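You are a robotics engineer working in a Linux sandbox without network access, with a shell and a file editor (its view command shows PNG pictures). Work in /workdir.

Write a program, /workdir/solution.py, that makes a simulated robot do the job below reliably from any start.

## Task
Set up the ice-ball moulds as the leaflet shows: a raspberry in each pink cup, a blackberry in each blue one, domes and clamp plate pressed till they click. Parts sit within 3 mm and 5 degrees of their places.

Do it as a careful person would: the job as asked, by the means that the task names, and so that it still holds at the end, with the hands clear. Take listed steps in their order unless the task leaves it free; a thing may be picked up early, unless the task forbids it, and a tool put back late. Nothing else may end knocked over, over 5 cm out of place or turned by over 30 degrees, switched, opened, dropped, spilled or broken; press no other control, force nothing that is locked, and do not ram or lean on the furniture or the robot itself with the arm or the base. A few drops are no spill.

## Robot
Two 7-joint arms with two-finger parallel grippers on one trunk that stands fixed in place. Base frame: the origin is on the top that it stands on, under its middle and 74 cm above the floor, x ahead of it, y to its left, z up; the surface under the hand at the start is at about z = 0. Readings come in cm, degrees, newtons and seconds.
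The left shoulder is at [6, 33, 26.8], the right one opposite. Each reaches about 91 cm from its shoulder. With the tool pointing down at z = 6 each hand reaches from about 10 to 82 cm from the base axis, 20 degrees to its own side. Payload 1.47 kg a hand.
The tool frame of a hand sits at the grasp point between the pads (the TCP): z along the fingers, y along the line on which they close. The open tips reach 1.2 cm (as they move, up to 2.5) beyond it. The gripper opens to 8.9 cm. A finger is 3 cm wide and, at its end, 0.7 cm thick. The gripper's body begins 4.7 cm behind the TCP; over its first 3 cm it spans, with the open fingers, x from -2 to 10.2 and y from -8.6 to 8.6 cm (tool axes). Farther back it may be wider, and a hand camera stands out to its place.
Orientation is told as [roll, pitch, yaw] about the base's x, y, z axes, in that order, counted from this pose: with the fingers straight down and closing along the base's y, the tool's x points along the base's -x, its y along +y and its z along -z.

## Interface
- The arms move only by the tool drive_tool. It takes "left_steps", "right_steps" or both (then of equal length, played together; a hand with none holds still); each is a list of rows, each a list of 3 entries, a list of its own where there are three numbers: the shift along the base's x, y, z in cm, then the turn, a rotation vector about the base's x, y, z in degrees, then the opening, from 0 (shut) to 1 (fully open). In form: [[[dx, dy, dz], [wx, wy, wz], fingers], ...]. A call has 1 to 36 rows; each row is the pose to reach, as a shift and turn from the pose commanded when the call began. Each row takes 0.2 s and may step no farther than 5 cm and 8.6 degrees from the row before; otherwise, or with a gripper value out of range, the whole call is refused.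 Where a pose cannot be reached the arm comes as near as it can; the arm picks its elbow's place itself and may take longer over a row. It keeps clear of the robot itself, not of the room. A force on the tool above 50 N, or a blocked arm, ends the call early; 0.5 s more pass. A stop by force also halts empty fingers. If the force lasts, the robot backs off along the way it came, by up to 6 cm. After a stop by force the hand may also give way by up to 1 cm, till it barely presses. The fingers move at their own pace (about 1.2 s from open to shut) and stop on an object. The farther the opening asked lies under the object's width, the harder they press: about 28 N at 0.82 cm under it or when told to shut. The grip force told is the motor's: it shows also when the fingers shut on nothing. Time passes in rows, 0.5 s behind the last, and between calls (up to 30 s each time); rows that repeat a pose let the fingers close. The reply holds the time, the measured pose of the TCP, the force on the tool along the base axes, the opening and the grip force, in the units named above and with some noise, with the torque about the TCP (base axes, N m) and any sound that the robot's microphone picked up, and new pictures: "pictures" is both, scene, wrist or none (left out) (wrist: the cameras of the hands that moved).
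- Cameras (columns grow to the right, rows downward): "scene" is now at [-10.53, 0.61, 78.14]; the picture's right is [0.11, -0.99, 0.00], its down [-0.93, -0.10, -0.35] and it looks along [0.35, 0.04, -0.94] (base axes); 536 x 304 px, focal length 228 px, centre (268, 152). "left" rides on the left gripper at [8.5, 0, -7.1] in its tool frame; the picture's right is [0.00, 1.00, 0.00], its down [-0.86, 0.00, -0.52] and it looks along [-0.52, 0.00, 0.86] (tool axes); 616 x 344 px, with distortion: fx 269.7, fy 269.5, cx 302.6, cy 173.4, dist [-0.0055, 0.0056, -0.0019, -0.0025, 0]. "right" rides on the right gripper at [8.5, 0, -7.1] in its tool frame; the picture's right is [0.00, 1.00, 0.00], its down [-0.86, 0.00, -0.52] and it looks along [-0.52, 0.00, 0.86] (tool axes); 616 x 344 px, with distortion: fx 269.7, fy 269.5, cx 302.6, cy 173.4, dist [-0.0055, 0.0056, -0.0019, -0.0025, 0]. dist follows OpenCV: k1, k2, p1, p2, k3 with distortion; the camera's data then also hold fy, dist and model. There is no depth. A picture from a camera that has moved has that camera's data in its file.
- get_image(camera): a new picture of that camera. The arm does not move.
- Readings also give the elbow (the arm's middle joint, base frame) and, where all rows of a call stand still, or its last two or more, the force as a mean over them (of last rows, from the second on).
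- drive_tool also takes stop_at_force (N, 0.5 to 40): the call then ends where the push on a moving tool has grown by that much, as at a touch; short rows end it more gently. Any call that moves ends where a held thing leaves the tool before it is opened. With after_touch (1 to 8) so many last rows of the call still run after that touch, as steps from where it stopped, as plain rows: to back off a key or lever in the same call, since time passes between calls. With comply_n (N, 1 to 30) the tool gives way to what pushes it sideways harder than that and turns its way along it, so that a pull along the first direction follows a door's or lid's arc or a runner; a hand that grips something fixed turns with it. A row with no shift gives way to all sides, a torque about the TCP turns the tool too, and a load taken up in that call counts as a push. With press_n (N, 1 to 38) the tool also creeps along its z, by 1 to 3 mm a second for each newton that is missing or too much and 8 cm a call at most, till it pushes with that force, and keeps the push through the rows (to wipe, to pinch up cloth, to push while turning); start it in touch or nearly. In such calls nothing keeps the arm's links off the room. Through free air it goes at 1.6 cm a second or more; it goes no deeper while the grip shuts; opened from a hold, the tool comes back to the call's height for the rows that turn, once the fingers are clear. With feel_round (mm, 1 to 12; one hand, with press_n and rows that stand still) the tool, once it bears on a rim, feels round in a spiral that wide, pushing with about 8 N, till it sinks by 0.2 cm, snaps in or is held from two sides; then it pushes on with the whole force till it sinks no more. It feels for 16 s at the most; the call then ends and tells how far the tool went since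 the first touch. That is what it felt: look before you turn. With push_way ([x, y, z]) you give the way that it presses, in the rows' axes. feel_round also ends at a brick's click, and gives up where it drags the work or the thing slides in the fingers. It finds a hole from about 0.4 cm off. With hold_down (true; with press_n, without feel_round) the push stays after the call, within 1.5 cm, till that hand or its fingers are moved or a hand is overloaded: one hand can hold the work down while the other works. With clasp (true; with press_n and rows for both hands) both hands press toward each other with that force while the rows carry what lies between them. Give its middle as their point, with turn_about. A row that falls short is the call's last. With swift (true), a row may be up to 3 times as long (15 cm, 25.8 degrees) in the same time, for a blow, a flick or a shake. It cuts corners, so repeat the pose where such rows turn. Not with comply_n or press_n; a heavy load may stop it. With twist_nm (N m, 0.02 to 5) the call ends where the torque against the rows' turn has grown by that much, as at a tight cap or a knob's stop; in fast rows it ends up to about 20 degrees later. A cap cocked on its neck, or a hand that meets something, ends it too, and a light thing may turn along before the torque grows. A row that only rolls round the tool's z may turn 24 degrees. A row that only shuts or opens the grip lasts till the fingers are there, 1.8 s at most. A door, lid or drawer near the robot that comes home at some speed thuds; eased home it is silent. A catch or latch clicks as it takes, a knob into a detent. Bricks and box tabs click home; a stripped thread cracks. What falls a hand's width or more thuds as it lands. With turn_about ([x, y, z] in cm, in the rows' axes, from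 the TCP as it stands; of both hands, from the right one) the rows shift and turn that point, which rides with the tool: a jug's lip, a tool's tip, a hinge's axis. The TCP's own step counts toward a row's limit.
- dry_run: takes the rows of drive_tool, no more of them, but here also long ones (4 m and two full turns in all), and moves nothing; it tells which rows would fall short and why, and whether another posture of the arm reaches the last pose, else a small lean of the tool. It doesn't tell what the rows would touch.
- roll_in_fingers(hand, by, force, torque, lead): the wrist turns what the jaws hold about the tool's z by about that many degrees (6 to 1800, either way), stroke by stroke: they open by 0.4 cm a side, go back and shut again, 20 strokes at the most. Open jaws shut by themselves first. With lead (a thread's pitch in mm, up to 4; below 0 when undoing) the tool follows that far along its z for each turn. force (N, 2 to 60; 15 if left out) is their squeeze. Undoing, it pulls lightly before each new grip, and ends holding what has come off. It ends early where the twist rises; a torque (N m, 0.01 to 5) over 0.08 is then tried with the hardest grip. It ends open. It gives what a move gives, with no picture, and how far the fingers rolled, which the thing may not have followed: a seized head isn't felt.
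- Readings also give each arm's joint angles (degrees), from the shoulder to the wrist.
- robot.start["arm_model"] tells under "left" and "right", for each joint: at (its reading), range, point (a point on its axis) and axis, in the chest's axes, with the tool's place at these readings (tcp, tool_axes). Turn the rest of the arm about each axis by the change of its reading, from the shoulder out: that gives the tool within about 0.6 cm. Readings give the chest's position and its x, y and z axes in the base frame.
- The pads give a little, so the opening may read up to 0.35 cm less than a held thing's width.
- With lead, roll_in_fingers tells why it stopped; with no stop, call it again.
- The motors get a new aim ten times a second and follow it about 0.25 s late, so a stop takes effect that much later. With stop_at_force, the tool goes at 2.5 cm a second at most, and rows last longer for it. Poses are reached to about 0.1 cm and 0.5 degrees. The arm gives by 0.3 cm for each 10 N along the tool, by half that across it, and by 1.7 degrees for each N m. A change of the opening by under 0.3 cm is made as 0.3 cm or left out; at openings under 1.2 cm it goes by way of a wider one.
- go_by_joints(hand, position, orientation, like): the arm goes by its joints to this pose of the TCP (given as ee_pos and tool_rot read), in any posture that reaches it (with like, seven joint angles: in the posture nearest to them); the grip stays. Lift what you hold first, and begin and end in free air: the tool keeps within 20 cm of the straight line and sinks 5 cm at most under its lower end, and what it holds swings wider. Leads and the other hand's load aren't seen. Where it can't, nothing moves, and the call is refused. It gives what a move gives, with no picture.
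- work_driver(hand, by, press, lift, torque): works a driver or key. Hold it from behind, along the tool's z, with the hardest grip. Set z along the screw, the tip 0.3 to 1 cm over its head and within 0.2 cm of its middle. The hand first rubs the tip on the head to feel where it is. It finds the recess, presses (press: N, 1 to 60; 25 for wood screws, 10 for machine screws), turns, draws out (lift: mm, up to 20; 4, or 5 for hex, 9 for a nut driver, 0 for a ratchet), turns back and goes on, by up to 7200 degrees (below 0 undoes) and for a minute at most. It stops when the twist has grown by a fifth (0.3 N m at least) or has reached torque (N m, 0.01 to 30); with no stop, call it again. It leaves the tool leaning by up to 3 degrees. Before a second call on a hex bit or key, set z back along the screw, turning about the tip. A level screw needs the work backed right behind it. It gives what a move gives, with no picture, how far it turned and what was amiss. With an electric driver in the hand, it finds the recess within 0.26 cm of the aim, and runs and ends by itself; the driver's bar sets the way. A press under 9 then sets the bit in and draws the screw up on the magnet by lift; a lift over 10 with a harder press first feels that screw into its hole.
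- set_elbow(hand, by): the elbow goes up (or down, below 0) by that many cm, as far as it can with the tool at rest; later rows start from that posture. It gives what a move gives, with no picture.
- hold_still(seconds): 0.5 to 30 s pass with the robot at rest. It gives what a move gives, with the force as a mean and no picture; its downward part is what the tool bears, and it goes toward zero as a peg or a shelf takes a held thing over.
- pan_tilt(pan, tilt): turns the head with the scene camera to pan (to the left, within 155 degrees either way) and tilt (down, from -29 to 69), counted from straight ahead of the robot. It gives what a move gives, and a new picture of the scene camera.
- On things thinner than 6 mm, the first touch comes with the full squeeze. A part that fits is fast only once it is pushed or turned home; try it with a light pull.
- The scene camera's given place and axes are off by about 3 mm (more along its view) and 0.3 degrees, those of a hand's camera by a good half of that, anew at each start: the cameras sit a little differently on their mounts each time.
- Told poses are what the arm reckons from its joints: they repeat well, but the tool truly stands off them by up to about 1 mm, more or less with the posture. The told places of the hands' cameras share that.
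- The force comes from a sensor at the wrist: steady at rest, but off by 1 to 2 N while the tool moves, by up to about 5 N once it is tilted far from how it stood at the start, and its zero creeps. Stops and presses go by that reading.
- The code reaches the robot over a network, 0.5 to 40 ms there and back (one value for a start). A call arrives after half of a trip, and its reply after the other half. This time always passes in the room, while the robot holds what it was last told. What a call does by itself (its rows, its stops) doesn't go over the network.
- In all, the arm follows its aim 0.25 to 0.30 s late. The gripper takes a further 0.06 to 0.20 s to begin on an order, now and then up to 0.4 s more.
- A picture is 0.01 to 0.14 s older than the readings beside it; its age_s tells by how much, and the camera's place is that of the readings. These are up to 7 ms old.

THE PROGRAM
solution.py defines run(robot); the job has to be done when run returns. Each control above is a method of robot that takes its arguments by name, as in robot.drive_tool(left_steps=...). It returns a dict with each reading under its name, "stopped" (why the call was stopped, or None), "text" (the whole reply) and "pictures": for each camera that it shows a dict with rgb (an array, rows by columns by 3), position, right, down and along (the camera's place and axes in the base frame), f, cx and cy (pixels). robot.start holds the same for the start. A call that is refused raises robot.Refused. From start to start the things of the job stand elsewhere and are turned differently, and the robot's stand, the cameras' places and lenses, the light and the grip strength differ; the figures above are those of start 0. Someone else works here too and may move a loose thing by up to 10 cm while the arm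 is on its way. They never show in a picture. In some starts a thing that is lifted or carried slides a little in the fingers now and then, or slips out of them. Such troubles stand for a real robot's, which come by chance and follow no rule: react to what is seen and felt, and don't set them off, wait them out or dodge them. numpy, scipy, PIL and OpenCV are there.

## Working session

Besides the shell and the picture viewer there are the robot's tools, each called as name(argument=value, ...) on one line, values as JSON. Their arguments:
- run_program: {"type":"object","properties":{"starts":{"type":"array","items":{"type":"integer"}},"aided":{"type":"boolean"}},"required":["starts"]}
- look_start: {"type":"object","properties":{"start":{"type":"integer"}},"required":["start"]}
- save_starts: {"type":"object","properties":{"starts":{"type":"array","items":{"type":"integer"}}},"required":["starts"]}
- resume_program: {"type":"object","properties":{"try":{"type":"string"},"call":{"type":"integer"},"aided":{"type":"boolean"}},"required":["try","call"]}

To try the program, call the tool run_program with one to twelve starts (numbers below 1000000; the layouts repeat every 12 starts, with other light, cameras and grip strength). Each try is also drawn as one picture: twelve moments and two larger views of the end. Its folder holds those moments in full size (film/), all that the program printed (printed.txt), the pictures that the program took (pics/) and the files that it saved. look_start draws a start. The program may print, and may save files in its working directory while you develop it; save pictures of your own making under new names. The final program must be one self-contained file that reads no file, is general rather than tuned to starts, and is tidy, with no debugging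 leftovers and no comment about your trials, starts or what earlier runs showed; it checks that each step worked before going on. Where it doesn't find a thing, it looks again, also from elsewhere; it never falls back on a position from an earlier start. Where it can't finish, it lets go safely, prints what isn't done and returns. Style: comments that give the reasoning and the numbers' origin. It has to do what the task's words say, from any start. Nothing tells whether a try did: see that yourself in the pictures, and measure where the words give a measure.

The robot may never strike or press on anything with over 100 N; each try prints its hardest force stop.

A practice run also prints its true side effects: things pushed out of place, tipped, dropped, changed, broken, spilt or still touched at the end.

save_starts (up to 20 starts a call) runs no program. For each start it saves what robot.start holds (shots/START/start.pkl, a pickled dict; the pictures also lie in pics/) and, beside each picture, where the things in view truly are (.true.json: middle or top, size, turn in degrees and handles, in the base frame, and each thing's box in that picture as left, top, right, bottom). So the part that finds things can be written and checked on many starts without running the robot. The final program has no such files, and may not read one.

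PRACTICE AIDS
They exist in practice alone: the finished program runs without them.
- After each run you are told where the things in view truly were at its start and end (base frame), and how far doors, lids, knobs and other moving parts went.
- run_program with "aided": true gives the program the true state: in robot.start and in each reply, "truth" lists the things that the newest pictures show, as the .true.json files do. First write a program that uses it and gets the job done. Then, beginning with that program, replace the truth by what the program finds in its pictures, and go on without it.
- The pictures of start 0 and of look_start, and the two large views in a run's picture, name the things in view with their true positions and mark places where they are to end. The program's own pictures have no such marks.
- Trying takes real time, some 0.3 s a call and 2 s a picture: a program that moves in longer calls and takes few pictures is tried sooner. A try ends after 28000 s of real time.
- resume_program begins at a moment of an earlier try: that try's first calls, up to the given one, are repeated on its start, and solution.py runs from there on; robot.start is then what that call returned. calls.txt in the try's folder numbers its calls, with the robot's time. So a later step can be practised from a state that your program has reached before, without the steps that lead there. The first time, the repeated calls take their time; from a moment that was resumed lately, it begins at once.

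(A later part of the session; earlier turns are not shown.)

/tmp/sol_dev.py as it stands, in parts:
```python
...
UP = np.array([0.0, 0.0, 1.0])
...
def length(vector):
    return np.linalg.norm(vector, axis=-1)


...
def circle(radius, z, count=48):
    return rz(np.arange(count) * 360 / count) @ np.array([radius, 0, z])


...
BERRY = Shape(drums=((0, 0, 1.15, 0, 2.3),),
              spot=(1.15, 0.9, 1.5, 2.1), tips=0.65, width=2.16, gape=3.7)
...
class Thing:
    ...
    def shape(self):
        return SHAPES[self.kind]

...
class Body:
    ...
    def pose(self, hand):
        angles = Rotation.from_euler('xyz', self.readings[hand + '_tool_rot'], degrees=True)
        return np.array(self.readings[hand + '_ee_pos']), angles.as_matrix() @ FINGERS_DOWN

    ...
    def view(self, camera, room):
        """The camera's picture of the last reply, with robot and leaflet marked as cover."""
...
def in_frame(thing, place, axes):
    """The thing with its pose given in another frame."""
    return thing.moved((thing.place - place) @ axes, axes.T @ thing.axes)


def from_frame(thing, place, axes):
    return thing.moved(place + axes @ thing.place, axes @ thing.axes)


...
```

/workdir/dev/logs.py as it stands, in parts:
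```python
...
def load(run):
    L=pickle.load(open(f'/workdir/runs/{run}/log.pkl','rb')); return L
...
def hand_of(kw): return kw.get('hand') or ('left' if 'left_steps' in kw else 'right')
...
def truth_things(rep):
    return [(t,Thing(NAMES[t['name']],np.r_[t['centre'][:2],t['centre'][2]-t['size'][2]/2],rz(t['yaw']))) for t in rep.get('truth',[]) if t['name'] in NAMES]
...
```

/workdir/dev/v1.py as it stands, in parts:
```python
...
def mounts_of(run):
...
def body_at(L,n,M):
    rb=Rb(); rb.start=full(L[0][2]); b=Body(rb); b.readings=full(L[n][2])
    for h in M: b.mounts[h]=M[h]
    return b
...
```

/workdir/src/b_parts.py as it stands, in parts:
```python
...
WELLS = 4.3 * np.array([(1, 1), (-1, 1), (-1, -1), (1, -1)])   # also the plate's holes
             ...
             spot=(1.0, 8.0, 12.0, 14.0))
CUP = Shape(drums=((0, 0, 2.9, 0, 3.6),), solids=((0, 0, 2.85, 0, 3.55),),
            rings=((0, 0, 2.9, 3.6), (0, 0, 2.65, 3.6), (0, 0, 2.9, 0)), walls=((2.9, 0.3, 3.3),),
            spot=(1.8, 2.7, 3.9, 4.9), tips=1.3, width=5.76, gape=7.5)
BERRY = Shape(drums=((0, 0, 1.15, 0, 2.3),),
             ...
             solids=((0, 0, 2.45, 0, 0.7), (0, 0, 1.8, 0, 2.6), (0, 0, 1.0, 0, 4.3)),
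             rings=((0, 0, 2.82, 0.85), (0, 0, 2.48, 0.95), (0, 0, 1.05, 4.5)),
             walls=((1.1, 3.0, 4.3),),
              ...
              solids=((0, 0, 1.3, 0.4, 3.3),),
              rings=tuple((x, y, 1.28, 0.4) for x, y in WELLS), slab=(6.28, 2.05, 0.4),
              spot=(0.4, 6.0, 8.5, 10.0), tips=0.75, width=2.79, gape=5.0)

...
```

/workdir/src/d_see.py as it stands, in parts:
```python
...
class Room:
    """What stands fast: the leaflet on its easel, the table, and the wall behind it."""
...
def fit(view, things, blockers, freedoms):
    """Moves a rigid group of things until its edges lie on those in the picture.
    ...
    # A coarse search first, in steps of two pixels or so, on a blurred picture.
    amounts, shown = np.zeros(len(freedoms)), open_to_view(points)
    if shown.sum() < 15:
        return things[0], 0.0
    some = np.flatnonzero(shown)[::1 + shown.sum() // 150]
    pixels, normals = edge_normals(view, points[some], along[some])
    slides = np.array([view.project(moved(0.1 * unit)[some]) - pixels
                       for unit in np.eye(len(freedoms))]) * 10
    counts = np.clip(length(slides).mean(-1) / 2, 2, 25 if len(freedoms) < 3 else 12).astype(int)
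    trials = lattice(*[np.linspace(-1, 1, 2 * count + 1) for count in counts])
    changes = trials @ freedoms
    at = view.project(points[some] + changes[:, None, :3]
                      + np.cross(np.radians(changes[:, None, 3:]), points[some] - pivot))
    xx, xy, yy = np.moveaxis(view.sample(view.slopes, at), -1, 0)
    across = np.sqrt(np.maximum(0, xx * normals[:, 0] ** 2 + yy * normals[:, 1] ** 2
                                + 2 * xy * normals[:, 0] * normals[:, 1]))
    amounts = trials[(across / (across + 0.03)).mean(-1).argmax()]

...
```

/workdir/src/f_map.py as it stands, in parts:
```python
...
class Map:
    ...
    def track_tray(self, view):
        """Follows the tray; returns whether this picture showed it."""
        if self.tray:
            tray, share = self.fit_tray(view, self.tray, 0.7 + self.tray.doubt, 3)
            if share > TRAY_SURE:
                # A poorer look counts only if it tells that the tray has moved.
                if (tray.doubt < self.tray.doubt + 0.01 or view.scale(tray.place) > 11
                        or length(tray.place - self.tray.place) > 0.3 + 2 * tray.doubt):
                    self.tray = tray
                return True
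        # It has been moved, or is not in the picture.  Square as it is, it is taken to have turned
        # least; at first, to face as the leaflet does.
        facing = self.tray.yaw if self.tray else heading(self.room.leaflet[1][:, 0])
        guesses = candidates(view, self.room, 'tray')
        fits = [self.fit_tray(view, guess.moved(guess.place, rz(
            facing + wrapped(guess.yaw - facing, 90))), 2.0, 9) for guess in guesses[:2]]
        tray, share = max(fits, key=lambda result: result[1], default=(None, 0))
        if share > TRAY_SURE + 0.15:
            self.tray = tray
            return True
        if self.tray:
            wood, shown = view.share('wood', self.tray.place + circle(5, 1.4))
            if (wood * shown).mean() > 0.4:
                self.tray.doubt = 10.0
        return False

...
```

```bash
cd /workdir && cat dev/tail.py dev/logs.py dev/inh.py dev/v1.py dev/build.py dev/fake.py dev/mont.py
```

```text
# ---- dev only: logging of calls, truth and fits
import pickle as _pk, time as _tm, traceback as _tb, os as _os
_NAMES={'blue mould cup':'blue cup','pink mould cup':'pink cup','frosted dome':'dome','large blackberry':'blackberry','large raspberry':'raspberry','teal clamp plate':'clamp plate','white mould tray':'tray'}
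class _Rec:
    def __init__(s,r): s._r=r; s.start=r.start; s.Refused=r.Refused; s.log=[('start',{},s._slim(r.start))]; s.truth=r.start.get('truth',[]); s.n=0; s.t=0
    def _slim(s,rep):
        rep=dict(rep); rep['pictures']={c:dict(p,rgb=cv2.imencode('.png',p['rgb'])[1]) for c,p in (rep.get('pictures') or {}).items()}; return rep
    def __getattr__(s,name):
        def call(**kw):
            s.n+=1
            try: rep=getattr(s._r,name)(**kw)
            except s.Refused as e:
                s.log.append((name,kw,str(e))); print(f'   #{s.n} REFUSED',name,str(e)[:200]); raise
            if getattr(s._r,'replay',0) is not True: s.log.append((name,kw,s._slim(rep)))
            s.t=rep.get('time_s',s.t)
            if rep.get('pictures') and 'truth' in rep: s.truth=rep['truth']
            h=kw.get('hand') or ('left' if 'left_steps' in kw else 'right')
            odd=[f'{k}={str(v)[:90]}' for k,v in rep.items() if v and (k in('stopped','heard') or 'reach' in k or 'short' in k)]
            if name=='go_by_joints' and travel(np.array(rep[h+'_joint angles']),np.array(kw['like']))>5: odd.append(f"posture off {np.round(np.array(rep[h+'_joint angles'])-kw['like'])}")
            if odd or 'press_n' in kw: print(f'   #{s.n}',name[:5],kw.get('press_n',''),rep[h+'_ee_pos'],'F',rep[h+'_ft_force'],'w',rep[h+'_gripper_width'],*[o.replace('the force on the tool changed by as much as was asked','touch') for o in odd])
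            return rep
        return call
def _err(t):
    c=[x for x in _R.truth if _NAMES.get(x['name'])==t.kind]
    if not c: return ''
    x=min(c,key=lambda x:length(np.array(x['centre'][:2])-t.place[:2])); mid=t.place+t.axes[:,2]*x['size'][2]/2
    return f"err {np.round(mid-x['centre'],2)}"+(f" yaw {wrapped(t.yaw-x['yaw'],90):.1f}" if t.shape.slab else '')+(f" TILT {x['tilt']}" if x.get('tilt',0)>2 else '')
def _wrap(owner,name,after=None,before=None):
    f=owner[name] if isinstance(owner,dict) else getattr(owner,name)
    def g(*a,**k):
        if before: before(*a,**k)
        r=f(*a,**k)
        if after: after(r,*a,**k)
        return r
    if isinstance(owner,dict): owner[name]=g
    else: setattr(owner,name,g)
_wrap(globals(),'fit',lambda r,v,th,*a:print(f'     #{_R.n} fit {r[0].kind} {r[1]:.2f} s{v.scale(r[0].place):.0f} d{np.round(r[0].place-th[0].place,2)}',_err(r[0]) if r[1]>.3 else '') if r[1]>0 else 0)
_wrap(globals(),'calibrate',lambda r,v,th:print('  mount',len(v),r if r is None else r.round(2)))
_wrap(Job,'choose',lambda r,s,seat:print(f'  #{_R.n} choose',r[0],r[1].place.round(1),f'score {r[1].score:.2f} cost {r[2].cost:.1f} tilt {np.degrees(np.arccos(-r[2].axes[2,2])):.0f}',r[2].posture.round(),_err(r[1])))
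_wrap(Job,'bring',before=lambda s,p:print(f'#{_R.n} t={_R.t:.0f} ===',p.kind,p.place))
def _inhand(r,s,v):
    c=[x for x in _R.truth if _NAMES.get(x['name'])==s.held.kind]; P,A=s.body.pose(s.hand); now=from_frame(s.held,P,A)
    if not c: return
    x=min(c,key=lambda x:length(np.array(x['centre'])-now.place)); mid=now.place+now.axes[:,2]*x['size'][2]/2
    print(f'     #{_R.n} inhand true-believed (tool)',np.round((x['centre']-mid)@A,2),'tilt',x.get('tilt',0))
_wrap(Job,'measure_held',_inhand)
_wrap(Job,'close_on',lambda r,s,sh:print(f'     #{_R.n} closed ask {s.body.asked[s.hand]:.2f}',s.body.width(s.hand),s.body.squeeze(s.hand)))
if 0:_wrap(Job,'check_hold',lambda r,s:print(f'     #{_R.n} berry hold',s.body.width(s.hand),s.body.squeeze(s.hand)) if s.held.shape is BERRY else 0)
_wrap(Scout,'survey',lambda r,s,e:print(f'  #{_R.n} survey done; missing',s.map.missing(),[(t.kind,*t.place[:2].round(1).tolist(),round(float(t.score),2),round(float(t.doubt),1)) for t in s.map.loose]))
_wrap(Space,'route',lambda r,*a:print(f'  #{_R.n} route',r and len(r)) if r is None or len(r)>2 else 0)
_run=run
def run(robot):
    global _R
    _R=_Rec(robot); t=_tm.process_time()
    try: _run(_R)
    except Exception: print(_tb.format_exc())
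    finally:
        print(f'END calls {_R.n} t={_R.t:.0f} cpu {_tm.process_time()-t:.0f}')
        if getattr(robot,'replay',0) is not True: _pk.dump(_R.log,open('log.pkl','wb'))
exec(open('dev/t7.py').read().split("if __name__")[0])
def load(run):
    L=pickle.load(open(f'/workdir/runs/{run}/log.pkl','rb')); return L
def full(rep):
    rep=dict(rep); rep['pictures']={c:dict(p,rgb=cv2.imdecode(p['rgb'],1)) for c,p in rep.get('pictures',{}).items()}; return rep
def hand_of(kw): return kw.get('hand') or ('left' if 'left_steps' in kw else 'right')
def show(L,a,b):
    for n in range(a,b+1):
        name,kw,r=L[n]
        if isinstance(r,str): print(n,name,'REFUSED',r); continue
        h=hand_of(kw); rows=kw.get(h+'_steps')
        print(n,name[:5],h[0],f"t{r.get('time_s',0):.1f}",(f'rows {len(rows)} d{np.round(rows[-1][0],2)} ask {rows[-1][2]*8.88:.2f}' if rows else ''),{k:v for k,v in kw.items() if k not in(h+'_steps','hand','like','position','orientation')},'->',r.get(h+'_ee_pos'),'F',r.get(h+'_ft_force'),'w',r.get(h+'_gripper_width'),r.get(h+'_finger_force'),r.get('heard',''),(r.get('stopped') or '')[:70])
def pics(L,ns,cols=3,scale=1,crop=None):
    ims=[]
    for n in ns:
        for c,p in L[n][2].get('pictures',{}).items():
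            im=np.ascontiguousarray(cv2.imdecode(p['rgb'],1)[...,::-1])
            if crop: im=np.ascontiguousarray(im[crop[1]:crop[3],crop[0]:crop[2]])
            cv2.putText(im,f'{n}{c[0]}',(4,14),0,0.5,(0,255,255),1); ims.append(im)
    mont(ims,'view/a.png',cols,scale)
def truth_things(rep):
    return [(t,Thing(NAMES[t['name']],np.r_[t['centre'][:2],t['centre'][2]-t['size'][2]/2],rz(t['yaw']))) for t in rep.get('truth',[]) if t['name'] in NAMES]
if __name__=='__main__' and len(sys.argv)>2:
    L=load(sys.argv[1])
    if sys.argv[2]=='show': show(L,int(sys.argv[3]),int(sys.argv[4]))
    if sys.argv[2]=='pics': pics(L,[int(a) for a in sys.argv[5:]],int(sys.argv[3]),float(sys.argv[4]))
import re,sys
for run in sys.argv[1:]:
    print('==',run); cur=None; rows=[]
    import os
    f=f'runs/{run}/detail.txt'; f=f if os.path.exists(f) else f'runs/{run}/printed.txt'
    for l in open(f):
        if '===' in l: kind=l.split('=== ')[1].split(' [')[0]
        if 'choose' in l: tilt=re.search(r'tilt (\d+)',l)[1]
        if 'closed ask' in l: cur=[f'{kind[:5]} t{tilt}']; rows.append(cur)
        m=re.search(r'#(\d+) inhand.*\[(.*)\] tilt (\d+)',l)
        if m and cur: cur.append((int(m[1]),[float(x) for x in m[2].split()],int(m[3])))
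        if ('touch' in l or 'left the' in l) and cur: cur.append('T' if 'touch' in l else 'LEFT')
    for r in rows:
        v=[x for x in r[1:] if not isinstance(x,str)]
        if r[0][:5] in('raspb','black') and all(max(map(abs,x[1]))<.3 for x in v): continue
        if any(max(map(abs,x[1]))>.2 or x[2]>1 for x in v) or 'LEFT' in r or r.count('T')>1:
            print(' ',r[0],*[x if isinstance(x,str) else f'#{x[0]}({x[1][0]:.2f},{x[1][2]:.2f},{x[2]})' for x in r[1:9]])
exec(open('dev/logs.py').read().split("if __name__=='__main__' and")[0])
import re
def mounts_of(run):
    import os
    f=f'runs/{run}/detail.txt'; f=f if os.path.exists(f) else f'runs/{run}/printed.txt'
    M={}; hand=None
    for l in open(f):
        m=re.search(r'choose (\w+)',l)
        if m: hand=m[1]
        m=re.search(r'mount \d+ \[(.*)\]',l)
        if m: M[hand]=np.array([float(x) for x in m[1].split()])
    MM=pickle.load(open('/tmp/mounts.pkl','rb')) if os.path.exists('/tmp/mounts.pkl') else {}
    return {h:MM.get((run,h),M[h]) for h in M}
def body_at(L,n,M):
    rb=Rb(); rb.start=full(L[0][2]); b=Body(rb); b.readings=full(L[n][2])
    for h in M: b.mounts[h]=M[h]
    return b
def zoom(v,things,sc=3,half=(105,85),col=(0,255,0),gain=1.6):
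    c=v.project(things[0].place+1.8*UP); x0,y0=np.int32(c-half)
    im=cv2.warpAffine(np.uint8(np.clip(255*(v.rgb[...,::-1]/255)**(1/gain),0,255)),np.float32([[sc,0,-sc*x0+(sc-1)/2],[0,sc,-sc*y0+(sc-1)/2]]),(2*half[0]*sc,2*half[1]*sc),flags=cv2.INTER_CUBIC)
    for th in things:
        P,_=visible_edges(v,[th])
        for u in v.project(P[v.shows(P)]): cv2.circle(im,tuple(np.int32((u-(x0,y0)+.5)*sc)),1,col,-1)
    return im
def true_near_tool(L,n,b,h,kind=None):
    T=[(t,th) for t,th in truth_things(L[n][2]) if th.kind!='tray' and (kind is None or kind in th.kind)]
    return min(T,key=lambda x:length(x[1].place-b.pose(h)[0]))
if __name__=='__main__' and len(sys.argv)>1:
    ims=[]
    for a in sys.argv[1:]:
        run,ns=a.split(':'); L=load(run); M=mounts_of(run)
        for n in map(int,ns.split(',')):
            b=body_at(L,n,M); h=hand_of(L[n][1]); v=b.view(h,Room()); t,th=true_near_tool(L,n,b,h); print(t)
            ims.append(zoom(v,[th]))
    mont(ims,'view/a.png',3,0.85)
"""build.py [tail]: src/*.py -> solution.py (with dev/<tail>.py appended for dev runs)"""
import glob,sys
def source(): return ''.join(open(f).read() for f in sorted(glob.glob('/workdir/src/*.py'))).rstrip()+'\n'
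def module(tail=None):
    import types
    s=source()+(open(f'/workdir/dev/{tail}.py').read() if tail else '')
    open('/tmp/sol_dev.py','w').write(s)
    m=types.ModuleType('sol'); sys.modules['sol']=m; exec(compile(s,'/tmp/sol_dev.py','exec'),m.__dict__); return m
if __name__=='__main__':
    s=source()+''.join('\n\n'+open(f'/workdir/dev/{t}.py').read() for t in sys.argv[1:])
    compile(s,'solution.py','exec'); open('/workdir/solution.py','w').write(s); print(len(s.splitlines()),'lines')
"""kinematic stand-in for planner tests: no pictures; the map is filled from truth"""
exec(open('dev/t7.py').read().split("if __name__")[0])
def layout(s):
    tr={}
    for k in range(s,32,12):
        for c in ('scene','left','right'):
            for t in json.load(open(f'shots/{k}/pics/000_{c}.true.json'))['things']: tr[t['name'],tuple(np.round(t['centre']))]=t
    return [Thing(NAMES[t['name']],np.r_[t['centre'][:2],t['foot_top_z'][0]],rz(t['yaw'])) for t in tr.values() if t['name'] in NAMES]
for s in map(int,sys.argv[1:]):
    rb=Rb(); rb.start=st=pickle.load(open(f'shots/{s}/start.pkl','rb')); J=Job(rb); b=J.body; m=J.map; t0=time.time()
    m.room.find_leaflet([b.view(c,m.room) for c in st['pictures']]); m.room.find_table([b.view(c,m.room) for c in ('scene','left','right')])
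    L=layout(s); m.tray=[t for t in L if t.kind=='tray'][0]; m.loose=[t for t in L if t.kind!='tray']
    b.readings=dict(st); segs=[0]
    def swing(h,q): b.readings[h+'_joint angles']=q; segs[0]+=1; return True
    b.swing=swing; print('start',s,'missing',m.missing())
    for h in HANDS: J.park(h)
    print('  park',[b.joints(h)[0] for h in HANDS],segs,'lookouts',[len(J.lookouts(h,m.room.grid(3,1.5).reshape(-1,3))) for h in HANDS],round(time.time()-t0,1)); out=[]
    for part in STEPS:
        if not m.of_kind(part.kind): m.laid.append(part); continue
        t0=time.time(); segs[0]=0
        try:
            seat=m.seated(part); h,th,g=J.choose(seat); J.hand=h; b.mounts[h][0]=1e-3; J.take(h); b.readings[h+'_gripper_width']=th.shape.gape; J.go(h,g.posture); n=segs[0]
            m.loose.remove(th); held=in_frame(th,g.place,g.axes); se=J.settings(h,held,seat,g.posture)[0]
            sh=[(*c.place[:2],2.2,0,99) for c in m.stack() if th.shape is BERRY and c.shape is CUP and length((c.place-seat.place)[:2])>2]
            J.go(h,se.posture,load=load_balls(held),shunned=sh)
            out.append(f"{part.kind[:5]} {h[0]} t{np.degrees(np.arccos(-g.axes[2,2])):.0f} c{g.cost:.1f}/{se.cost:.1f} n{n}/{segs[0]-n} {time.time()-t0:.0f}s")
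        except Trouble as e: out.append(f'!!{e}')
        m.laid.append(part)
    print('  ',' | '.join(out))
import sys,cv2,numpy as np,os
def mont(files,out,cols=3,scale=1,crop=None):
    ims=[]
    for f in files:
        i=cv2.imread(f) if isinstance(f,str) else f
        if crop: i=i[crop[1]:crop[3],crop[0]:crop[2]]
        i=cv2.resize(i,None,fx=scale,fy=scale,interpolation=cv2.INTER_CUBIC if scale>1 else cv2.INTER_AREA)
        if isinstance(f,str): cv2.putText(i,os.path.basename(f)[:-4],(4,14),0,0.5,(0,255,255),1)
        ims.append(i)
    H=max(i.shape[0] for i in ims);W=max(i.shape[1] for i in ims)
    rows=(len(ims)+cols-1)//cols
    o=np.zeros((H*rows,W*cols,3),np.uint8)
    for k,i in enumerate(ims): o[k//cols*H:k//cols*H+i.shape[0],k%cols*W:k%cols*W+i.shape[1]]=i
    cv2.imwrite(out,o)
if __name__=='__main__':
    import glob
    d=sys.argv[1]; cols=int(sys.argv[2]); sc=float(sys.argv[3]); crop=None; a=sys.argv[4:]
    if ',' in a[0]: crop=[int(v) for v in a[0].split(',')]; a=a[1:]
    fs=[]
    for n in a: fs+=sorted(glob.glob(f'{d}/{n}*.png'))
    mont(fs,'view/a.png',cols,sc,crop)
```

```bash
cd /workdir && python3 dev/inh.py 021_start0 021_start1 021_start3 021_start5 021_start6 021_start7 021_start8 021_start9 021_start10 021_start11 010_start2 010_start4 2>&1 | cut -c1-260; ls runs/021_start9; cat dev/t7.py
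```

```text
== 021_start0
  pink  t15 #72(-0.25,-0.07,0) #76(-0.25,-0.05,0) #79(-0.26,-0.09,0) T
  black t15 #230(0.36,-0.15,0) #235(0.31,-0.09,0) #238(0.36,-0.11,0)
  dome t0 #324(-0.29,0.00,0) #328(-0.22,-0.11,1) #331(-0.24,-0.07,0) T
  clamp t0 #348(0.20,-0.00,0) LEFT
  clamp t0 #359(0.10,-0.00,0) #363(0.08,0.18,0) #366(0.16,0.26,0) T #370(0.08,0.26,0) T #374(0.16,0.21,0) T
== 021_start1
  pink  t0 #27(-0.33,0.00,0) #30(-0.36,-0.03,0) #33(-0.38,0.02,0) T #37(-0.39,0.03,0) T #41(-0.40,0.02,0) T
== 021_start3
  pink  t0 #31(-0.26,-0.00,0) #34(-0.27,-0.01,0) #37(-0.31,0.05,0) T
  blue  t0 #51(-0.13,0.00,0) #54(-0.21,-0.02,0) #57(-0.18,0.00,0) T #61(-0.24,0.02,0) T #65(-0.27,0.02,0) T
  pink  t15 #88(-0.27,0.07,0) #92(-0.24,0.07,0) #95(-0.20,0.06,0) T #99(-0.22,0.02,0) T #103(-0.19,0.06,0) T
  blue  t15 #232(-0.22,0.06,0) #236(-0.18,0.10,0) #239(-0.17,0.02,0) T
  clamp t0 #473(0.13,-0.00,0) #476(0.10,0.13,0) #479(0.14,0.14,0) T #483(0.11,0.20,0) T #487(0.17,0.12,1) T
== 021_start5
  blue  t0 #56(-0.17,0.00,0) #59(-0.27,-0.05,0) #62(-0.34,0.15,1) T #66(-0.37,0.20,0) T #70(-0.27,0.16,1) T
  black t15 #288(-0.42,0.06,0) #294(-0.28,0.14,0) #297(-0.26,0.10,0)
  clamp t0 #407(0.31,0.00,0) #410(0.30,0.10,0) #413(0.25,0.07,0) T
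== 021_start6
  pink  t0 #30(-0.26,-0.00,0) #33(-0.25,-0.02,0) #36(-0.25,-0.03,0) T
  pink  t15 #82(-0.11,0.03,0) #86(-0.15,0.05,0) #89(-0.08,0.06,0) T #93(-0.10,-0.05,0) T #97(-0.06,-0.01,0) T
  blue  t15 #142(0.12,0.03,0) #146(0.07,0.05,0) #149(0.14,-0.03,0) T #153(0.03,0.04,0) T
  dome t0 #326(-0.21,0.00,0) #329(-0.19,-0.03,0) #332(-0.15,0.03,0) T
== 021_start7
  blue  t0 #63(-0.21,0.00,0) #66(-0.17,-0.01,0) #69(-0.22,-0.07,0) T
  pink  t0 #84(-0.16,-0.00,0) #98(-0.26,-0.02,0) #101(-0.22,0.04,0) T #105(-0.22,0.08,0) T #109(-0.26,-0.03,0) T
== 021_start8
  pink  t0 #29(-0.25,0.00,0) #32(-0.26,-0.02,0) #35(-0.26,0.00,0) T
  blue  t0 #49(-0.20,0.00,0) #52(-0.23,-0.01,0) #55(-0.25,0.02,0) T
  pink  t15 #69(-0.18,0.05,0) #73(-0.21,0.06,0) #76(-0.23,0.05,0) T
  blue  t0 #90(-0.21,-0.00,0) #93(-0.19,-0.04,0) #96(-0.23,0.02,0) T
  dome t0 #243(-0.22,-0.00,0) #246(-0.12,0.01,0) #249(-0.23,0.01,0) T
  dome t0 #319(-0.17,-0.00,0) #346(-0.20,0.01,0) #349(-0.25,0.01,0) T
  clamp t0 #366(-0.05,0.00,0) #369(-0.09,-0.01,0) #372(-0.12,-0.08,0) T #376(0.03,-0.05,5) T #380(0.01,-0.05,6) T
== 021_start9
  pink  t15 #35(0.22,-0.06,0) #38(0.35,-0.11,2) #41(0.37,-0.10,2) T
  blue  t15 #58(-0.21,0.06,0) #67(-0.11,-0.05,0) #70(-0.07,-0.00,0) T #74(-0.11,-0.03,0) T #78(-0.12,-0.03,0) T
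  pink  t15 #213(0.13,0.03,0) #217(0.02,0.04,0) #220(-0.05,0.28,0) T
  blue  t45 #236(-0.04,-0.04,0) #258(-0.16,0.01,4) #261(-0.14,-0.00,4) T
  dome t0 #423(-0.04,0.00,0) #426(-0.05,-0.03,0) #429(-0.14,-0.10,0) T #433(-0.13,-0.04,1) T
  clamp t0 #547(0.20,-0.00,0) LEFT
  clamp t15 #557(0.19,-0.05,0) #561(0.13,-0.01,0) #564(0.06,-0.04,0) T #568(0.07,-0.10,1) T #572(0.12,-0.06,0) T
== 021_start10
  pink  t0 #46(-0.16,0.00,0) #49(-0.21,0.03,0) #52(-0.13,-0.05,0) T
  blue  t15 #106(-0.26,0.07,0) #109(-0.25,0.06,0) #112(-0.11,0.02,1) T
== 021_start11
  pink  t0 #27(-0.32,0.00,0) #30(-0.35,0.01,0) #33(-0.26,-0.02,0) T #37(-0.32,0.05,0) T
  pink  t0 #71(-0.31,-0.00,0) #74(-0.20,-0.03,0) #77(-0.19,-0.00,0) T
  blue  t0 #91(-0.31,-0.00,0) #94(-0.29,-0.01,0) #97(-0.31,-0.05,0) T
  black t0 #148(-0.48,-0.05,0) #151(-0.42,0.05,0) #157(-0.41,0.06,0)
  raspb t0 #181(-0.38,-0.05,0) #184(-0.35,-0.07,0) #187(-0.34,-0.01,0)
  dome t0 #233(-0.26,0.00,0) #236(-0.23,-0.01,0) #239(-0.22,0.02,0) T
  dome t0 #255(-0.21,-0.00,0) #258(-0.18,-0.02,0) #261(-0.26,-0.05,0) T
== 010_start2
== 010_start4
calls.txt
film
film.png
log.pkl
pics
printed.txt
solution.py
import sys,pickle,time,json; sys.path.insert(0,'dev')
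import build; S=build.module(); globals().update({k:v for k,v in S.__dict__.items() if k[0]!='_'})
from mont import mont
NAMES={'blue mould cup':'blue cup','pink mould cup':'pink cup','frosted dome':'dome','large blackberry':'blackberry','large raspberry':'raspberry','teal clamp plate':'clamp plate','white mould tray':'tray'}
class Rb: pass
def overlay(v,things,sc=1.5):
    im=cv2.resize(np.uint8(v.rgb[...,::-1]),None,fx=sc,fy=sc,interpolation=cv2.INTER_CUBIC)
    P,_=visible_edges(v,things)
    for u in v.project(P[v.shows(P)]): cv2.circle(im,tuple(np.int32((u+.5)*sc)),1,(0,255,0),-1)
    return im
if __name__=='__main__':
  S.TRAY_SURE=0.3; out=[]
  for s in range(32):
    rb=Rb(); rb.start=st=pickle.load(open(f'shots/{s}/start.pkl','rb')); b=Body(rb); m=Map()
    m.room.find_leaflet([b.view(c,m.room) for c in st['pictures']]); V=[b.view(c,m.room) for c in ('scene','left','right')]; m.room.find_table(V)
    tr={(t['name'],tuple(t['centre'])):t for c in ('scene','left','right') for t in json.load(open(f'shots/{s}/pics/000_{c}.true.json'))['things']}.values()
    T=[t for t in tr if 'tray' in t['name']][0]; line=[]
    for v in V:
        for g in candidates(v,m.room,'tray'):
            t,sh=m.fit_tray(v,g,2.,9); line.append('%.2f/%.2f e%.1f,%.0f'%(g.score,sh,length(t.place[:2]-T['centre'][:2]),wrapped(t.yaw-T['yaw'],90)))
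        line.append('|')
    print(s,*line)
```

```bash
cd /workdir && python3 dev/logs.py 021_start9 pics 3 0.8 35 38 236 258 261 423 426 429 557 561 564 568
```

```text
(no output)
```

View /workdir/view/a.png

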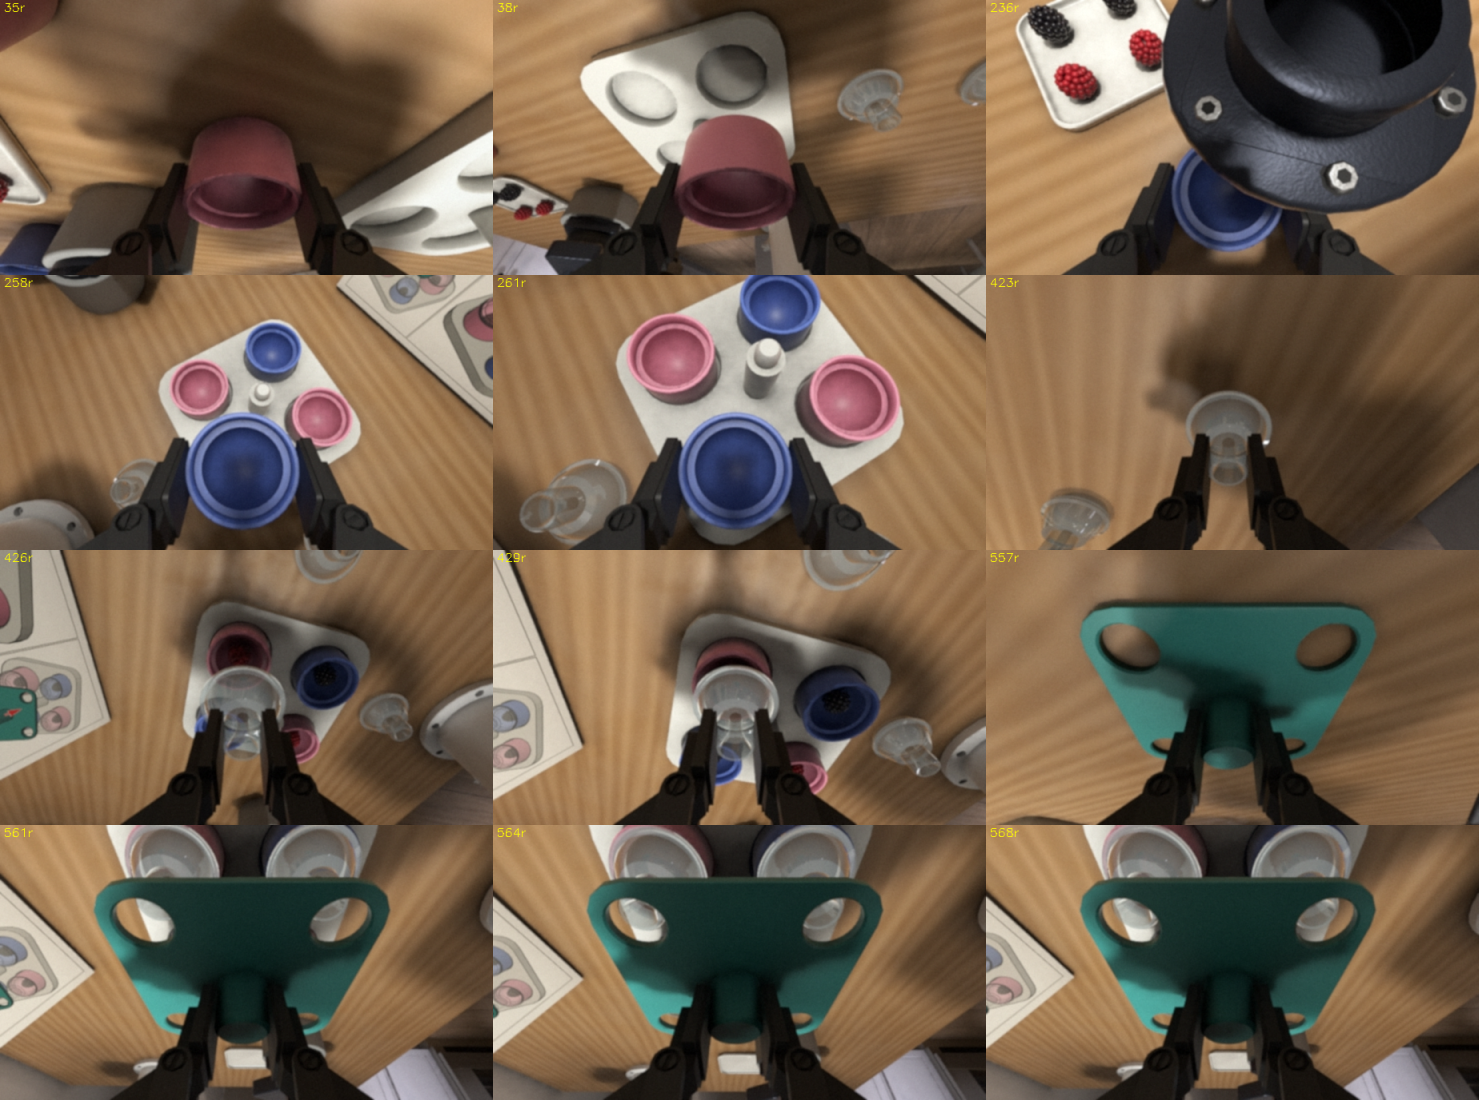

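```bash
cd /workdir && python3 - <<'E'
import re
p='src/b_parts.py'; s=open(p).read()
s=s.replace("""            rings=((0, 0, 2.9, 3.6), (0, 0, 2.65, 3.6), (0, 0, 2.9, 0)), walls=((2.9, 0.3, 3.3),),
""","""            rings=((0, 0, 2.9, 3.55), (0, 0, 2.65, 3.58), (0, 0, 2.9, 0)),
            walls=((2.9, 0.3, 3.3),),
""").replace("solids=((0, 0, 2.85, 0, 3.55),)","solids=((0, 0, 2.85, 0, 3.5),)")
s=s.replace("rings=((0, 0, 2.82, 0.85), (0, 0, 2.48, 0.95), (0, 0, 1.05, 4.5))","rings=((0, 0, 2.82, 0.81), (0, 0, 2.48, 0.92), (0, 0, 1.05, 4.45))")
s=s.replace("""              rings=tuple((x, y, 1.28, 0.4) for x, y in WELLS), slab=(6.28, 2.05, 0.4),
""","""              rings=tuple((x, y, 1.28, 0.4) for x, y in WELLS) + ((0, 0, 1.2, 3.4),),
              slab=(6.28, 2.05, 0.4),
""")
open(p,'w').write(s)
p='src/f_map.py'; s=open(p).read(); s=s.replace("circle(5, 1.4)","circle(5, 1.5)"); open(p,'w').write(s)
E
ls /tmp/mounts.pkl; cat dev/ba.py | head -70; cat runs/021_start9/calls.txt | tail -5; tail -5 runs/021_start9/printed.txt
```

```text
/tmp/mounts.pkl
"""bundle adjustment of the part models on logged pictures with truth"""
exec(open('dev/v1.py').read().split("if __name__=='__main__' and len(sys.argv)>1")[0])
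import dataclasses,scipy.sparse as sp, scipy.sparse.linalg as sl, os
def features(th,eye):
    sh=th.shape; out=[]; keep=S.SHAPES[th.kind]
    def one(label,**k):
        S.SHAPES[th.kind]=dataclasses.replace(sh,**{**dict(rings=(),walls=(),slab=()),**k}); P,A=th.outline(eye); S.SHAPES[th.kind]=keep
        return label,P,A
    nm=th.kind.split()[-1]
    for i,r in enumerate(sh.rings): out.append(one(f'{nm} ring r{r[2]} z{r[3]}',rings=(r,)))
    for w in sh.walls: out.append(one(f'{nm} wall r{w[0]}',walls=(w,)))
    if sh.slab:
        l,P,A=one('',slab=sh.slab); loc=(P-th.place)@th.axes; top=loc[:,2]>0.1; side=np.abs(np.abs(loc[:,:2]).max(1)-sh.slab[0])<1e-6
        for a,an in((top,'top'),(~top,'foot')):
            for b,bn in((side,'side'),(~side,'corner')): out.append((f'{nm} {an} {bn}',P[a&b],A[a&b]))
    return out
cols={}; prior={}
def col(k,s):
    if k not in cols: cols[k]=len(cols); prior[k]=s
    return cols[k]
rows=[];ci=[];val=[];rhs=[];W=[];lab=[]
MF='/tmp/mounts.pkl'; MM=pickle.load(open(MF,'rb')) if os.path.exists(MF) else {}
rng=np.random.default_rng(0)
for run in sys.argv[1:]:
    L=load(run); M=mounts_of(run); M={h:MM.get((run,h),M[h]) for h in M}; MM.update({(run,h):M[h] for h in M}); last=None; cnt={}
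    for n,(name,kw,r) in enumerate(L):
        if isinstance(r,str) or kw.get('pictures')!='wrist': continue
        h=hand_of(kw)
        if h not in M: continue
        key=(h,*np.round(np.array(r[h+'_ee_pos'])/2),round(r[h+'_gripper_width']/2)); cnt[key]=cnt.get(key,0)+1
        if cnt[key]>2: continue
        b=body_at(L,n,M); v=b.view(h,Room()); T=truth_things(r)
        for t,th in T:
            if th.shape is BERRY or t.get('tilt',0)>0 or v.scale(th.place)<8: continue
            th.place[2]=t['foot_top_z'][0] if th.kind!='tray' else 0
            blockers=drums_of([o for _,o in T if o is not th and o.kind!='tray'])+drums_of([o for _,o in T if o is not th and o.kind=='tray'],'solids')
            if th.shape is CUP and any(o.shape is DOME and length(o.place[:2]-th.place[:2])<1 for _,o in T): continue
            if th.shape is DOME and any(o.shape is PLATE and length(o.place[:2]-th.place[:2])<8 for _,o in T): continue
            f,share=fit(v,[th],blockers,level_freedoms(0.2,1*bool(th.shape.slab)))
            if share<0.35: continue
            for label,P,A in features(f,v.eye):
                if not len(P): continue
                ok=v.shows(P)&~behind(P,v.eye,blockers)&~behind(P,v.eye,f.drums('solids')); ok&=rng.random(len(P))<0.5
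                if ok.sum()<2: continue
                P,A=P[ok],A[ok]; tg,N,w=edges_near(v,P,A,2.5)
                P0=(P-f.place)@f.axes@th.axes.T+th.place
                def d(D): return ((v.project(P0+0.01*D)-v.project(P0))*N).sum(-1)/0.01
                out=np.cross(A,UP) if 'wall' not in label else (P-f.place)*(1,1,0)/length((P-f.place)*(1,1,0))[:,None]
                J=[(col(("global","z"),.3),d(UP)),(col((label,"r"),.3),d(out)),(col(('px',0),.5),N[:,0]),(col(('px',1),.5),N[:,1])]
                if 'wall' not in label: J.append((col((label.replace(' side','').replace(' corner',''),'z'),.3 if 'foot' not in label and 'z0' !=label[-2:] else .01),d(UP)))
                for k in range(3):
                    e=np.eye(3)[k]
                    J+=[(col((run,h,k),.11),d(-v.axes[:,k])),(col((run,h,3+k),.11),d(-np.cross(np.radians(v.axes[:,k]),P0-v.eye))),(col((run,n,k),.07),d(e)),(col((run,n,id(th),k),.03),d(e))]
                J.append((col((run,n,id(th),'yaw'),.3),d(np.cross(np.radians(UP),P0-th.place))))
                idx=len(rhs)+np.arange(len(P))
                for c,x in J: rows+=list(idx); ci+=[c]*len(P); val+=list(x)
                rhs+=list(((tg-v.project(P0))*N).sum(-1)); W+=list(w); lab+=[label]*len(P)
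        keepalive=globals().setdefault('KA',[]).append(T)
A=sp.csr_matrix((val,(rows,ci)),shape=(len(rhs),len(cols))); rhs=np.array(rhs); W=np.array(W); lab=np.array(lab)
ps=np.array([prior[k] for k in cols]); x0=np.array([-MM[k[:2]][k[2]] if k[:2] in MM else 0 for k in cols]); w=W.copy()
for it in range(6):
    B=sp.diags(w/1.5)@A; x=sl.spsolve((B.T@B+sp.diags(1/ps**2)).tocsc(),B.T@(w/1.5*rhs)+x0/ps**2); res=rhs-A@x; w=W/np.sqrt(1+(res/0.5)**2)
for k in cols:
    if len(k)==2: m=np.char.startswith(lab,str(k[0])); print(k,f'{x[cols[k]]:+.3f}',*([f'n{m.sum()} w{W[m].mean():.2f} med|res| {np.median(np.abs(res[m&(W>.5)])):.2f}'] if m.any() and k[1]=='r' else []))
for k in MM:
    if (*k,0) in cols: MM[k]=MM[k]+[x[cols[(*k,j)]] for j in range(6)]
m=np.array([MM[k] for k in MM if (*k,0) in cols]); print('mounts',m.mean(0).round(2),m.std(0).round(2)); pickle.dump(MM,open(MF,'wb'))
print('pic offsets',[(np.mean(a).round(3),np.std(a).round(3)) for a in ([x[cols[k]] for k in cols if len(k)==3 and isinstance(k[1],int) and k[2]==j] for j in range(3))])
562 912.9 s drive_tool
563 914.5 s drive_tool
564 915.3 s drive_tool
565 917.7 s go_by_joints
566 919.1 s go_by_joints
   #577 drive 22 [23.35, -12.57, 9.61] F [-4.2, -2.4, 21.1] w 2.8
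   #578 drive 28 [23.37, -12.58, 9.43] F [-4.4, -2.0, 25.3] w 2.8
   #579 drive 33 [23.35, -12.61, 9.2] F [-5.8, -2.2, 32.0] w 2.8 heard=snap
     #583 fit tray 0.29 s14 d[ 0.03 -0.14  0.  ] 
END calls 585 t=919 cpu 74
```

```bash
cd /workdir && python3 - <<'E'
p='src/d_see.py'; s=open(p).read()
s=s.replace("""    counts = np.clip(length(slides).mean(-1) / 2, 2, 25 if len(freedoms) < 3 else 12).astype(int)
""","""    most = (25, 25, 12, 5)[len(freedoms) - 1]   # some 15000 trials at the most
    counts = np.clip(length(slides).mean(-1) / 2, 2, most).astype(int)
""")
open(p,'w').write(s)
E
cat > dev/h1.py <<'E'
"""in-hand fits on logs: absolute and differential against truth"""
exec(open('dev/v1.py').read().split("if __name__=='__main__' and len(sys.argv)>1")[0])
def free(part,A,k=1):
    f=[np.r_[0.6*k*A[:,0],0,0,0],np.r_[0.6*k*A[:,2],0,0,0],np.r_[0,0,0,8*k*A[:,1]]]
    return f+[np.r_[0,0,0,5*k*UP]]*bool(part.shape.slab)
def pitch(h,h0): return Rotation.from_matrix(h.axes@h0.axes.T).as_rotvec(degrees=True)
res={}
for run in sys.argv[1:]:
    L=load(run); M=mounts_of(run); ref=None; print('==',run); cnt=0
    for n,(name,kw,r) in enumerate(L):
        if isinstance(r,str) or name!='drive_tool': continue
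        h=hand_of(kw)
        if r[h+'_finger_force']<8:
            if ref: print(*line[:7])
            ref=None; continue
        if kw.get('pictures')!='wrist' or h not in M: continue
        b=body_at(L,n,M); P,A=b.pose(h)
        T=[(t,th) for t,th in truth_things(r) if th.kind!='tray' and th.shape is not BERRY]
        if not T: continue
        t,th=min(T,key=lambda x:length(x[1].place-P))
        if length(th.place-P)>6.5: continue
        v=b.view(h,Room()); t0=time.time()
        if ref is None:
            th.place[2]=0; held=in_frame(th,P,A); held.place[1]=0
            f,sh=fit(v,[from_frame(held,P,A)],[],free(th,A,.5)); ref=in_frame(f,P,A); last=ref
            d=ref.place-held.place; line=[f'{th.kind[:5]} #{n} abs({d[0]:.2f},{d[2]:.2f},{pitch(ref,held)[1]:.1f},{pitch(ref,held)[2]:.1f}) {sh:.2f}']; mid0=(t['centre']-P)@A
            res.setdefault(th.kind.split()[-1],[]).append([d[0],d[2],*pitch(ref,held)[1:],sh]); continue
        f,sh=fit(v,[from_frame(last,P,A)],[],free(th,A)); now=in_frame(f,P,A); last=now
        hh=t['size'][2]/2; d=now.place+hh*now.axes[:,2]-ref.place-hh*ref.axes[:,2]; dt=(t['centre']-P)@A-mid0
        tl=np.degrees(np.arccos((A@np.array(now.axes@ref.axes.T@held.axes))[2,2]))
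        e=d-dt; res.setdefault('d'+th.kind.split()[-1],[]).append([e[0],e[2],tl-t.get('tilt',0),0,sh])
        if max(abs(d).max(),abs(dt).max())>0.13 or abs(pitch(now,ref)).max()>1.5 or t.get('tilt',0)>1: line.append(f"\n    #{n} fit({d[0]:.2f},{d[2]:.2f},p{pitch(now,ref)[1]:.1f},y{pitch(now,ref)[2]:.1f}) {sh:.2f} true({dt[0]:.2f},{dt[2]:.2f},{t.get('tilt',0)})")
for k,a in res.items(): print(k,len(a),'med',np.median(a,0).round(2),'rms',np.sqrt(np.mean(np.square(a),0)).round(2),'min share',np.min(a,0)[-1].round(2))
E
time python3 dev/h1.py 021_start0 021_start9 021_start7 2>&1 | cut -c1-200
```

```text
== 021_start0
pink  #31 abs(-0.32,0.04,-0.2,0.0) 0.60 
    #34 fit(-0.10,0.16,p-0.9,y0.0) 0.67 true(-0.01,0.00,0)
blue  #51 abs(-0.25,0.02,-1.7,0.0) 0.56 
    #54 fit(0.30,-0.35,p-0.4,y-0.0) 0.49 true(0.06,-0.00,0) 
    #57 fit(0.84,-0.62,p6.7,y-0.0) 0.64 true(0.06,-0.03,0)
pink  #72 abs(0.04,-0.05,-1.3,0.0) 0.58 
    #76 fit(0.15,-0.01,p0.4,y0.0) 0.74 true(-0.00,0.02,0) 
    #79 fit(0.16,-0.07,p0.5,y-0.0) 0.82 true(-0.01,-0.02,0)
blue  #107 abs(-0.13,0.00,-1.1,0.0) 0.59 
    #116 fit(0.17,-0.21,p-0.6,y0.0) 0.69 true(0.08,0.03,0)
dome #251 abs(0.03,-0.26,-1.8,-0.0) 0.77 
    #254 fit(-0.14,0.20,p-0.8,y-0.0) 0.57 true(-0.02,0.00,0)
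dome #276 abs(-0.26,-0.20,-2.2,0.0) 0.84 
    #279 fit(0.04,0.23,p9.3,y0.0) 0.49 true(-0.02,0.03,0) 
    #282 fit(0.13,0.42,p17.6,y-0.0) 0.62 true(-0.01,-0.01,0)
dome #298 abs(-0.26,-0.27,-3.4,-0.0) 0.44 
    #301 fit(0.27,-0.19,p-0.3,y-0.0) 0.49 true(0.03,-0.07,0) 
    #304 fit(0.94,-0.63,p-3.6,y-0.0) 0.63 true(-0.03,-0.04,0)
dome #324 abs(-0.09,-0.12,-2.2,0.0) 0.50 
    #328 fit(0.42,-0.27,p-0.7,y0.0) 0.54 true(0.07,-0.11,1) 
    #331 fit(0.35,-0.13,p2.9,y-0.0) 0.62 true(0.05,-0.07,0)
clamp #348 abs(-0.29,-0.07,-0.9,0.8) 0.47
== 021_start9
pink  #35 abs(-0.42,0.17,-0.1,0.0) 0.58 
    #38 fit(0.17,-0.10,p-3.1,y-0.0) 0.58 true(0.14,-0.05,2) 
    #41 fit(0.32,-0.23,p-2.1,y-0.0) 0.64 true(0.15,-0.04,2)
blue  #58 abs(-0.41,0.19,-1.5,0.0) 0.42 
    #67 fit(-0.13,0.06,p-0.1,y-0.0) 0.44 true(0.10,-0.11,0) 
    #70 fit(-0.01,-0.05,p-0.0,y-0.0) 0.45 true(0.14,-0.06,0) 
    #90 fit(-0.08,-0.01,p-0.1,y-0.0) 0.41 true(0.11,-0.14,0) 
    #94 fit(-0.03,-0.05,p-0.0,y-0.0) 0.46 true(0.09,-0.14,1) 
    #99 fit(-0.16,0.08,p-0.7,y-0.0) 0.42 true(0.10,-0.14,0) 
    #102 fit(-0.14,-0.00,p1.1,y-0.0) 0.50 true(0.08,-0.10,0)
pink  #213 abs(-0.27,-0.07,-1.3,-0.0) 0.66 
    #217 fit(0.42,-0.10,p-0.4,y0.0) 0.37 true(-0.11,0.00,0) 
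    #220 fit(0.35,0.12,p6.6,y-0.0) 0.51 true(-0.17,0.24,0)
blue  #236 abs(0.01,-0.01,2.1,0.0) 0.88 
    #258 fit(-0.22,-0.54,p-24.1,y0.0) 0.61 true(-0.12,0.05,4) 
    #261 fit(-0.16,-0.63,p-25.4,y0.0) 0.61 true(-0.10,0.04,4)
dome #423 abs(-0.13,0.21,0.7,-0.0) 0.29 
    #426 fit(-0.10,0.52,p-7.3,y0.0) 0.51 true(-0.01,-0.03,0) 
    #429 fit(0.85,-0.12,p-12.3,y-0.0) 0.45 true(-0.10,-0.10,0) 
    #433 fit(0.60,0.14,p-13.0,y-0.0) 0.42 true(-0.09,-0.04,1)
dome #450 abs(-0.45,0.33,1.4,-0.0) 0.47 
    #453 fit(0.58,-0.74,p-4.1,y0.0) 0.55 true(-0.03,-0.04,0) 
    #456 fit(0.54,-0.65,p-0.9,y-0.0) 0.52 true(-0.09,0.03,1)
dome #487 abs(-0.09,-0.14,-1.3,-0.0) 0.73 
    #491 fit(0.15,0.05,p-2.9,y-0.0) 0.70 true(0.00,0.01,0) 
    #494 fit(0.25,-0.10,p-4.2,y-0.0) 0.69 true(0.03,-0.04,0)
dome #519 abs(0.11,-0.09,3.6,0.0) 0.78 
    #524 fit(-0.84,0.21,p6.0,y0.0) 0.67 true(-0.07,-0.04,0) 
    #527 fit(-0.88,-0.14,p15.2,y0.0) 0.62 true(0.01,-0.07,0)
clamp #547 abs(-0.17,-0.08,-0.5,0.4) 0.60
clamp #557 abs(-0.15,-0.04,-0.4,0.5) 0.66 
    #561 fit(0.19,0.01,p1.2,y-0.1) 0.41 true(-0.06,0.04,0) 
    #568 fit(0.20,-0.08,p1.8,y0.0) 0.46 true(-0.12,-0.05,1) 
    #572 fit(0.15,-0.05,p0.8,y-0.1) 0.46 true(-0.07,-0.01,0)
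== 021_start7
pink  #42 abs(-0.08,-0.04,-0.3,-0.0) 0.73
blue  #63 abs(-0.19,-0.03,-1.2,0.0) 0.70 
    #66 fit(0.08,-0.20,p0.5,y0.0) 0.60 true(0.04,-0.01,0)
cup 11 med [-0.25  0.   -1.25  0.    0.6 ] rms [0.25 0.08 1.29 0.   0.65] min share 0.42
dcup 80 med [ 0.06 -0.06  0.13  0.    0.62] rms [0.18 0.17 3.55 0.   0.61] min share 0.37
dome 8 med [-0.11 -0.13 -1.54 -0.    0.61] rms [0.22 0.22 2.28 0.   0.63] min share 0.29
ddome 17 med [ 0.22 -0.04  4.05  0.    0.57] rms [0.53 0.34 8.   0.   0.58] min share 0.42
plate 4 med [-0.17 -0.06 -0.69  0.48  0.57] rms [0.2  0.06 0.76 0.57 0.57] min share 0.47
dplate 17 med [ 0.22 -0.03  0.55  0.    0.47] rms [0.24 0.11 1.52 0.   0.55] min share 0.41
real	0m12.236s
user	0m11.935s
sys	0m0.344s
```

```bash
cd /workdir && python3 dev/v1.py 021_start0:31,34,57,251,279,304 021_start9:236,258,426 | cut -c1-200
```

```text
{'name': 'pink mould cup', 'centre': [20.9, 28.4, 1.8], 'size': [5.8, 5.8, 3.6], 'yaw': 10.0, 'tilt': 0, 'foot_top_z': [0.0, 3.6]}
{'name': 'pink mould cup', 'centre': [24.1, 5.7, 11.1], 'size': [5.8, 5.8, 3.6], 'yaw': -14.0, 'tilt': 0, 'foot_top_z': [9.2, 12.9]}
{'name': 'blue mould cup', 'centre': [23.2, 14.3, 4.2], 'size': [5.8, 5.8, 3.6], 'yaw': -73.0, 'tilt': 0, 'foot_top_z': [2.3, 6.0]}
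{'name': 'frosted dome', 'centre': [15.2, -6.0, 2.3], 'size': [5.6, 5.6, 4.6], 'yaw': -106.0, 'tilt': 0, 'foot_top_z': [0.0, 4.6]}
{'name': 'frosted dome', 'centre': [23.3, 14.3, 11.6], 'size': [5.6, 5.6, 4.6], 'yaw': -127.0, 'tilt': 0, 'foot_top_z': [9.3, 14.0]}
{'name': 'frosted dome', 'centre': [14.7, 13.5, 7.2], 'size': [5.6, 5.6, 4.6], 'yaw': 70.0, 'tilt': 0, 'foot_top_z': [4.9, 9.5]}
{'name': 'blue mould cup', 'centre': [-11.4, 1.1, 1.8], 'size': [5.8, 5.8, 3.6], 'yaw': 165.0, 'tilt': 0, 'foot_top_z': [0.0, 3.6]}
{'name': 'blue mould cup', 'centre': [23.3, -18.6, 11.0], 'size': [5.8, 5.8, 3.6], 'yaw': -110.0, 'tilt': 4, 'foot_top_z': [8.9, 13.1]}
{'name': 'frosted dome', 'centre': [29.3, -12.4, 11.6], 'size': [5.6, 5.6, 4.6], 'yaw': 104.0, 'tilt': 0, 'foot_top_z': [9.3, 13.9]}
```

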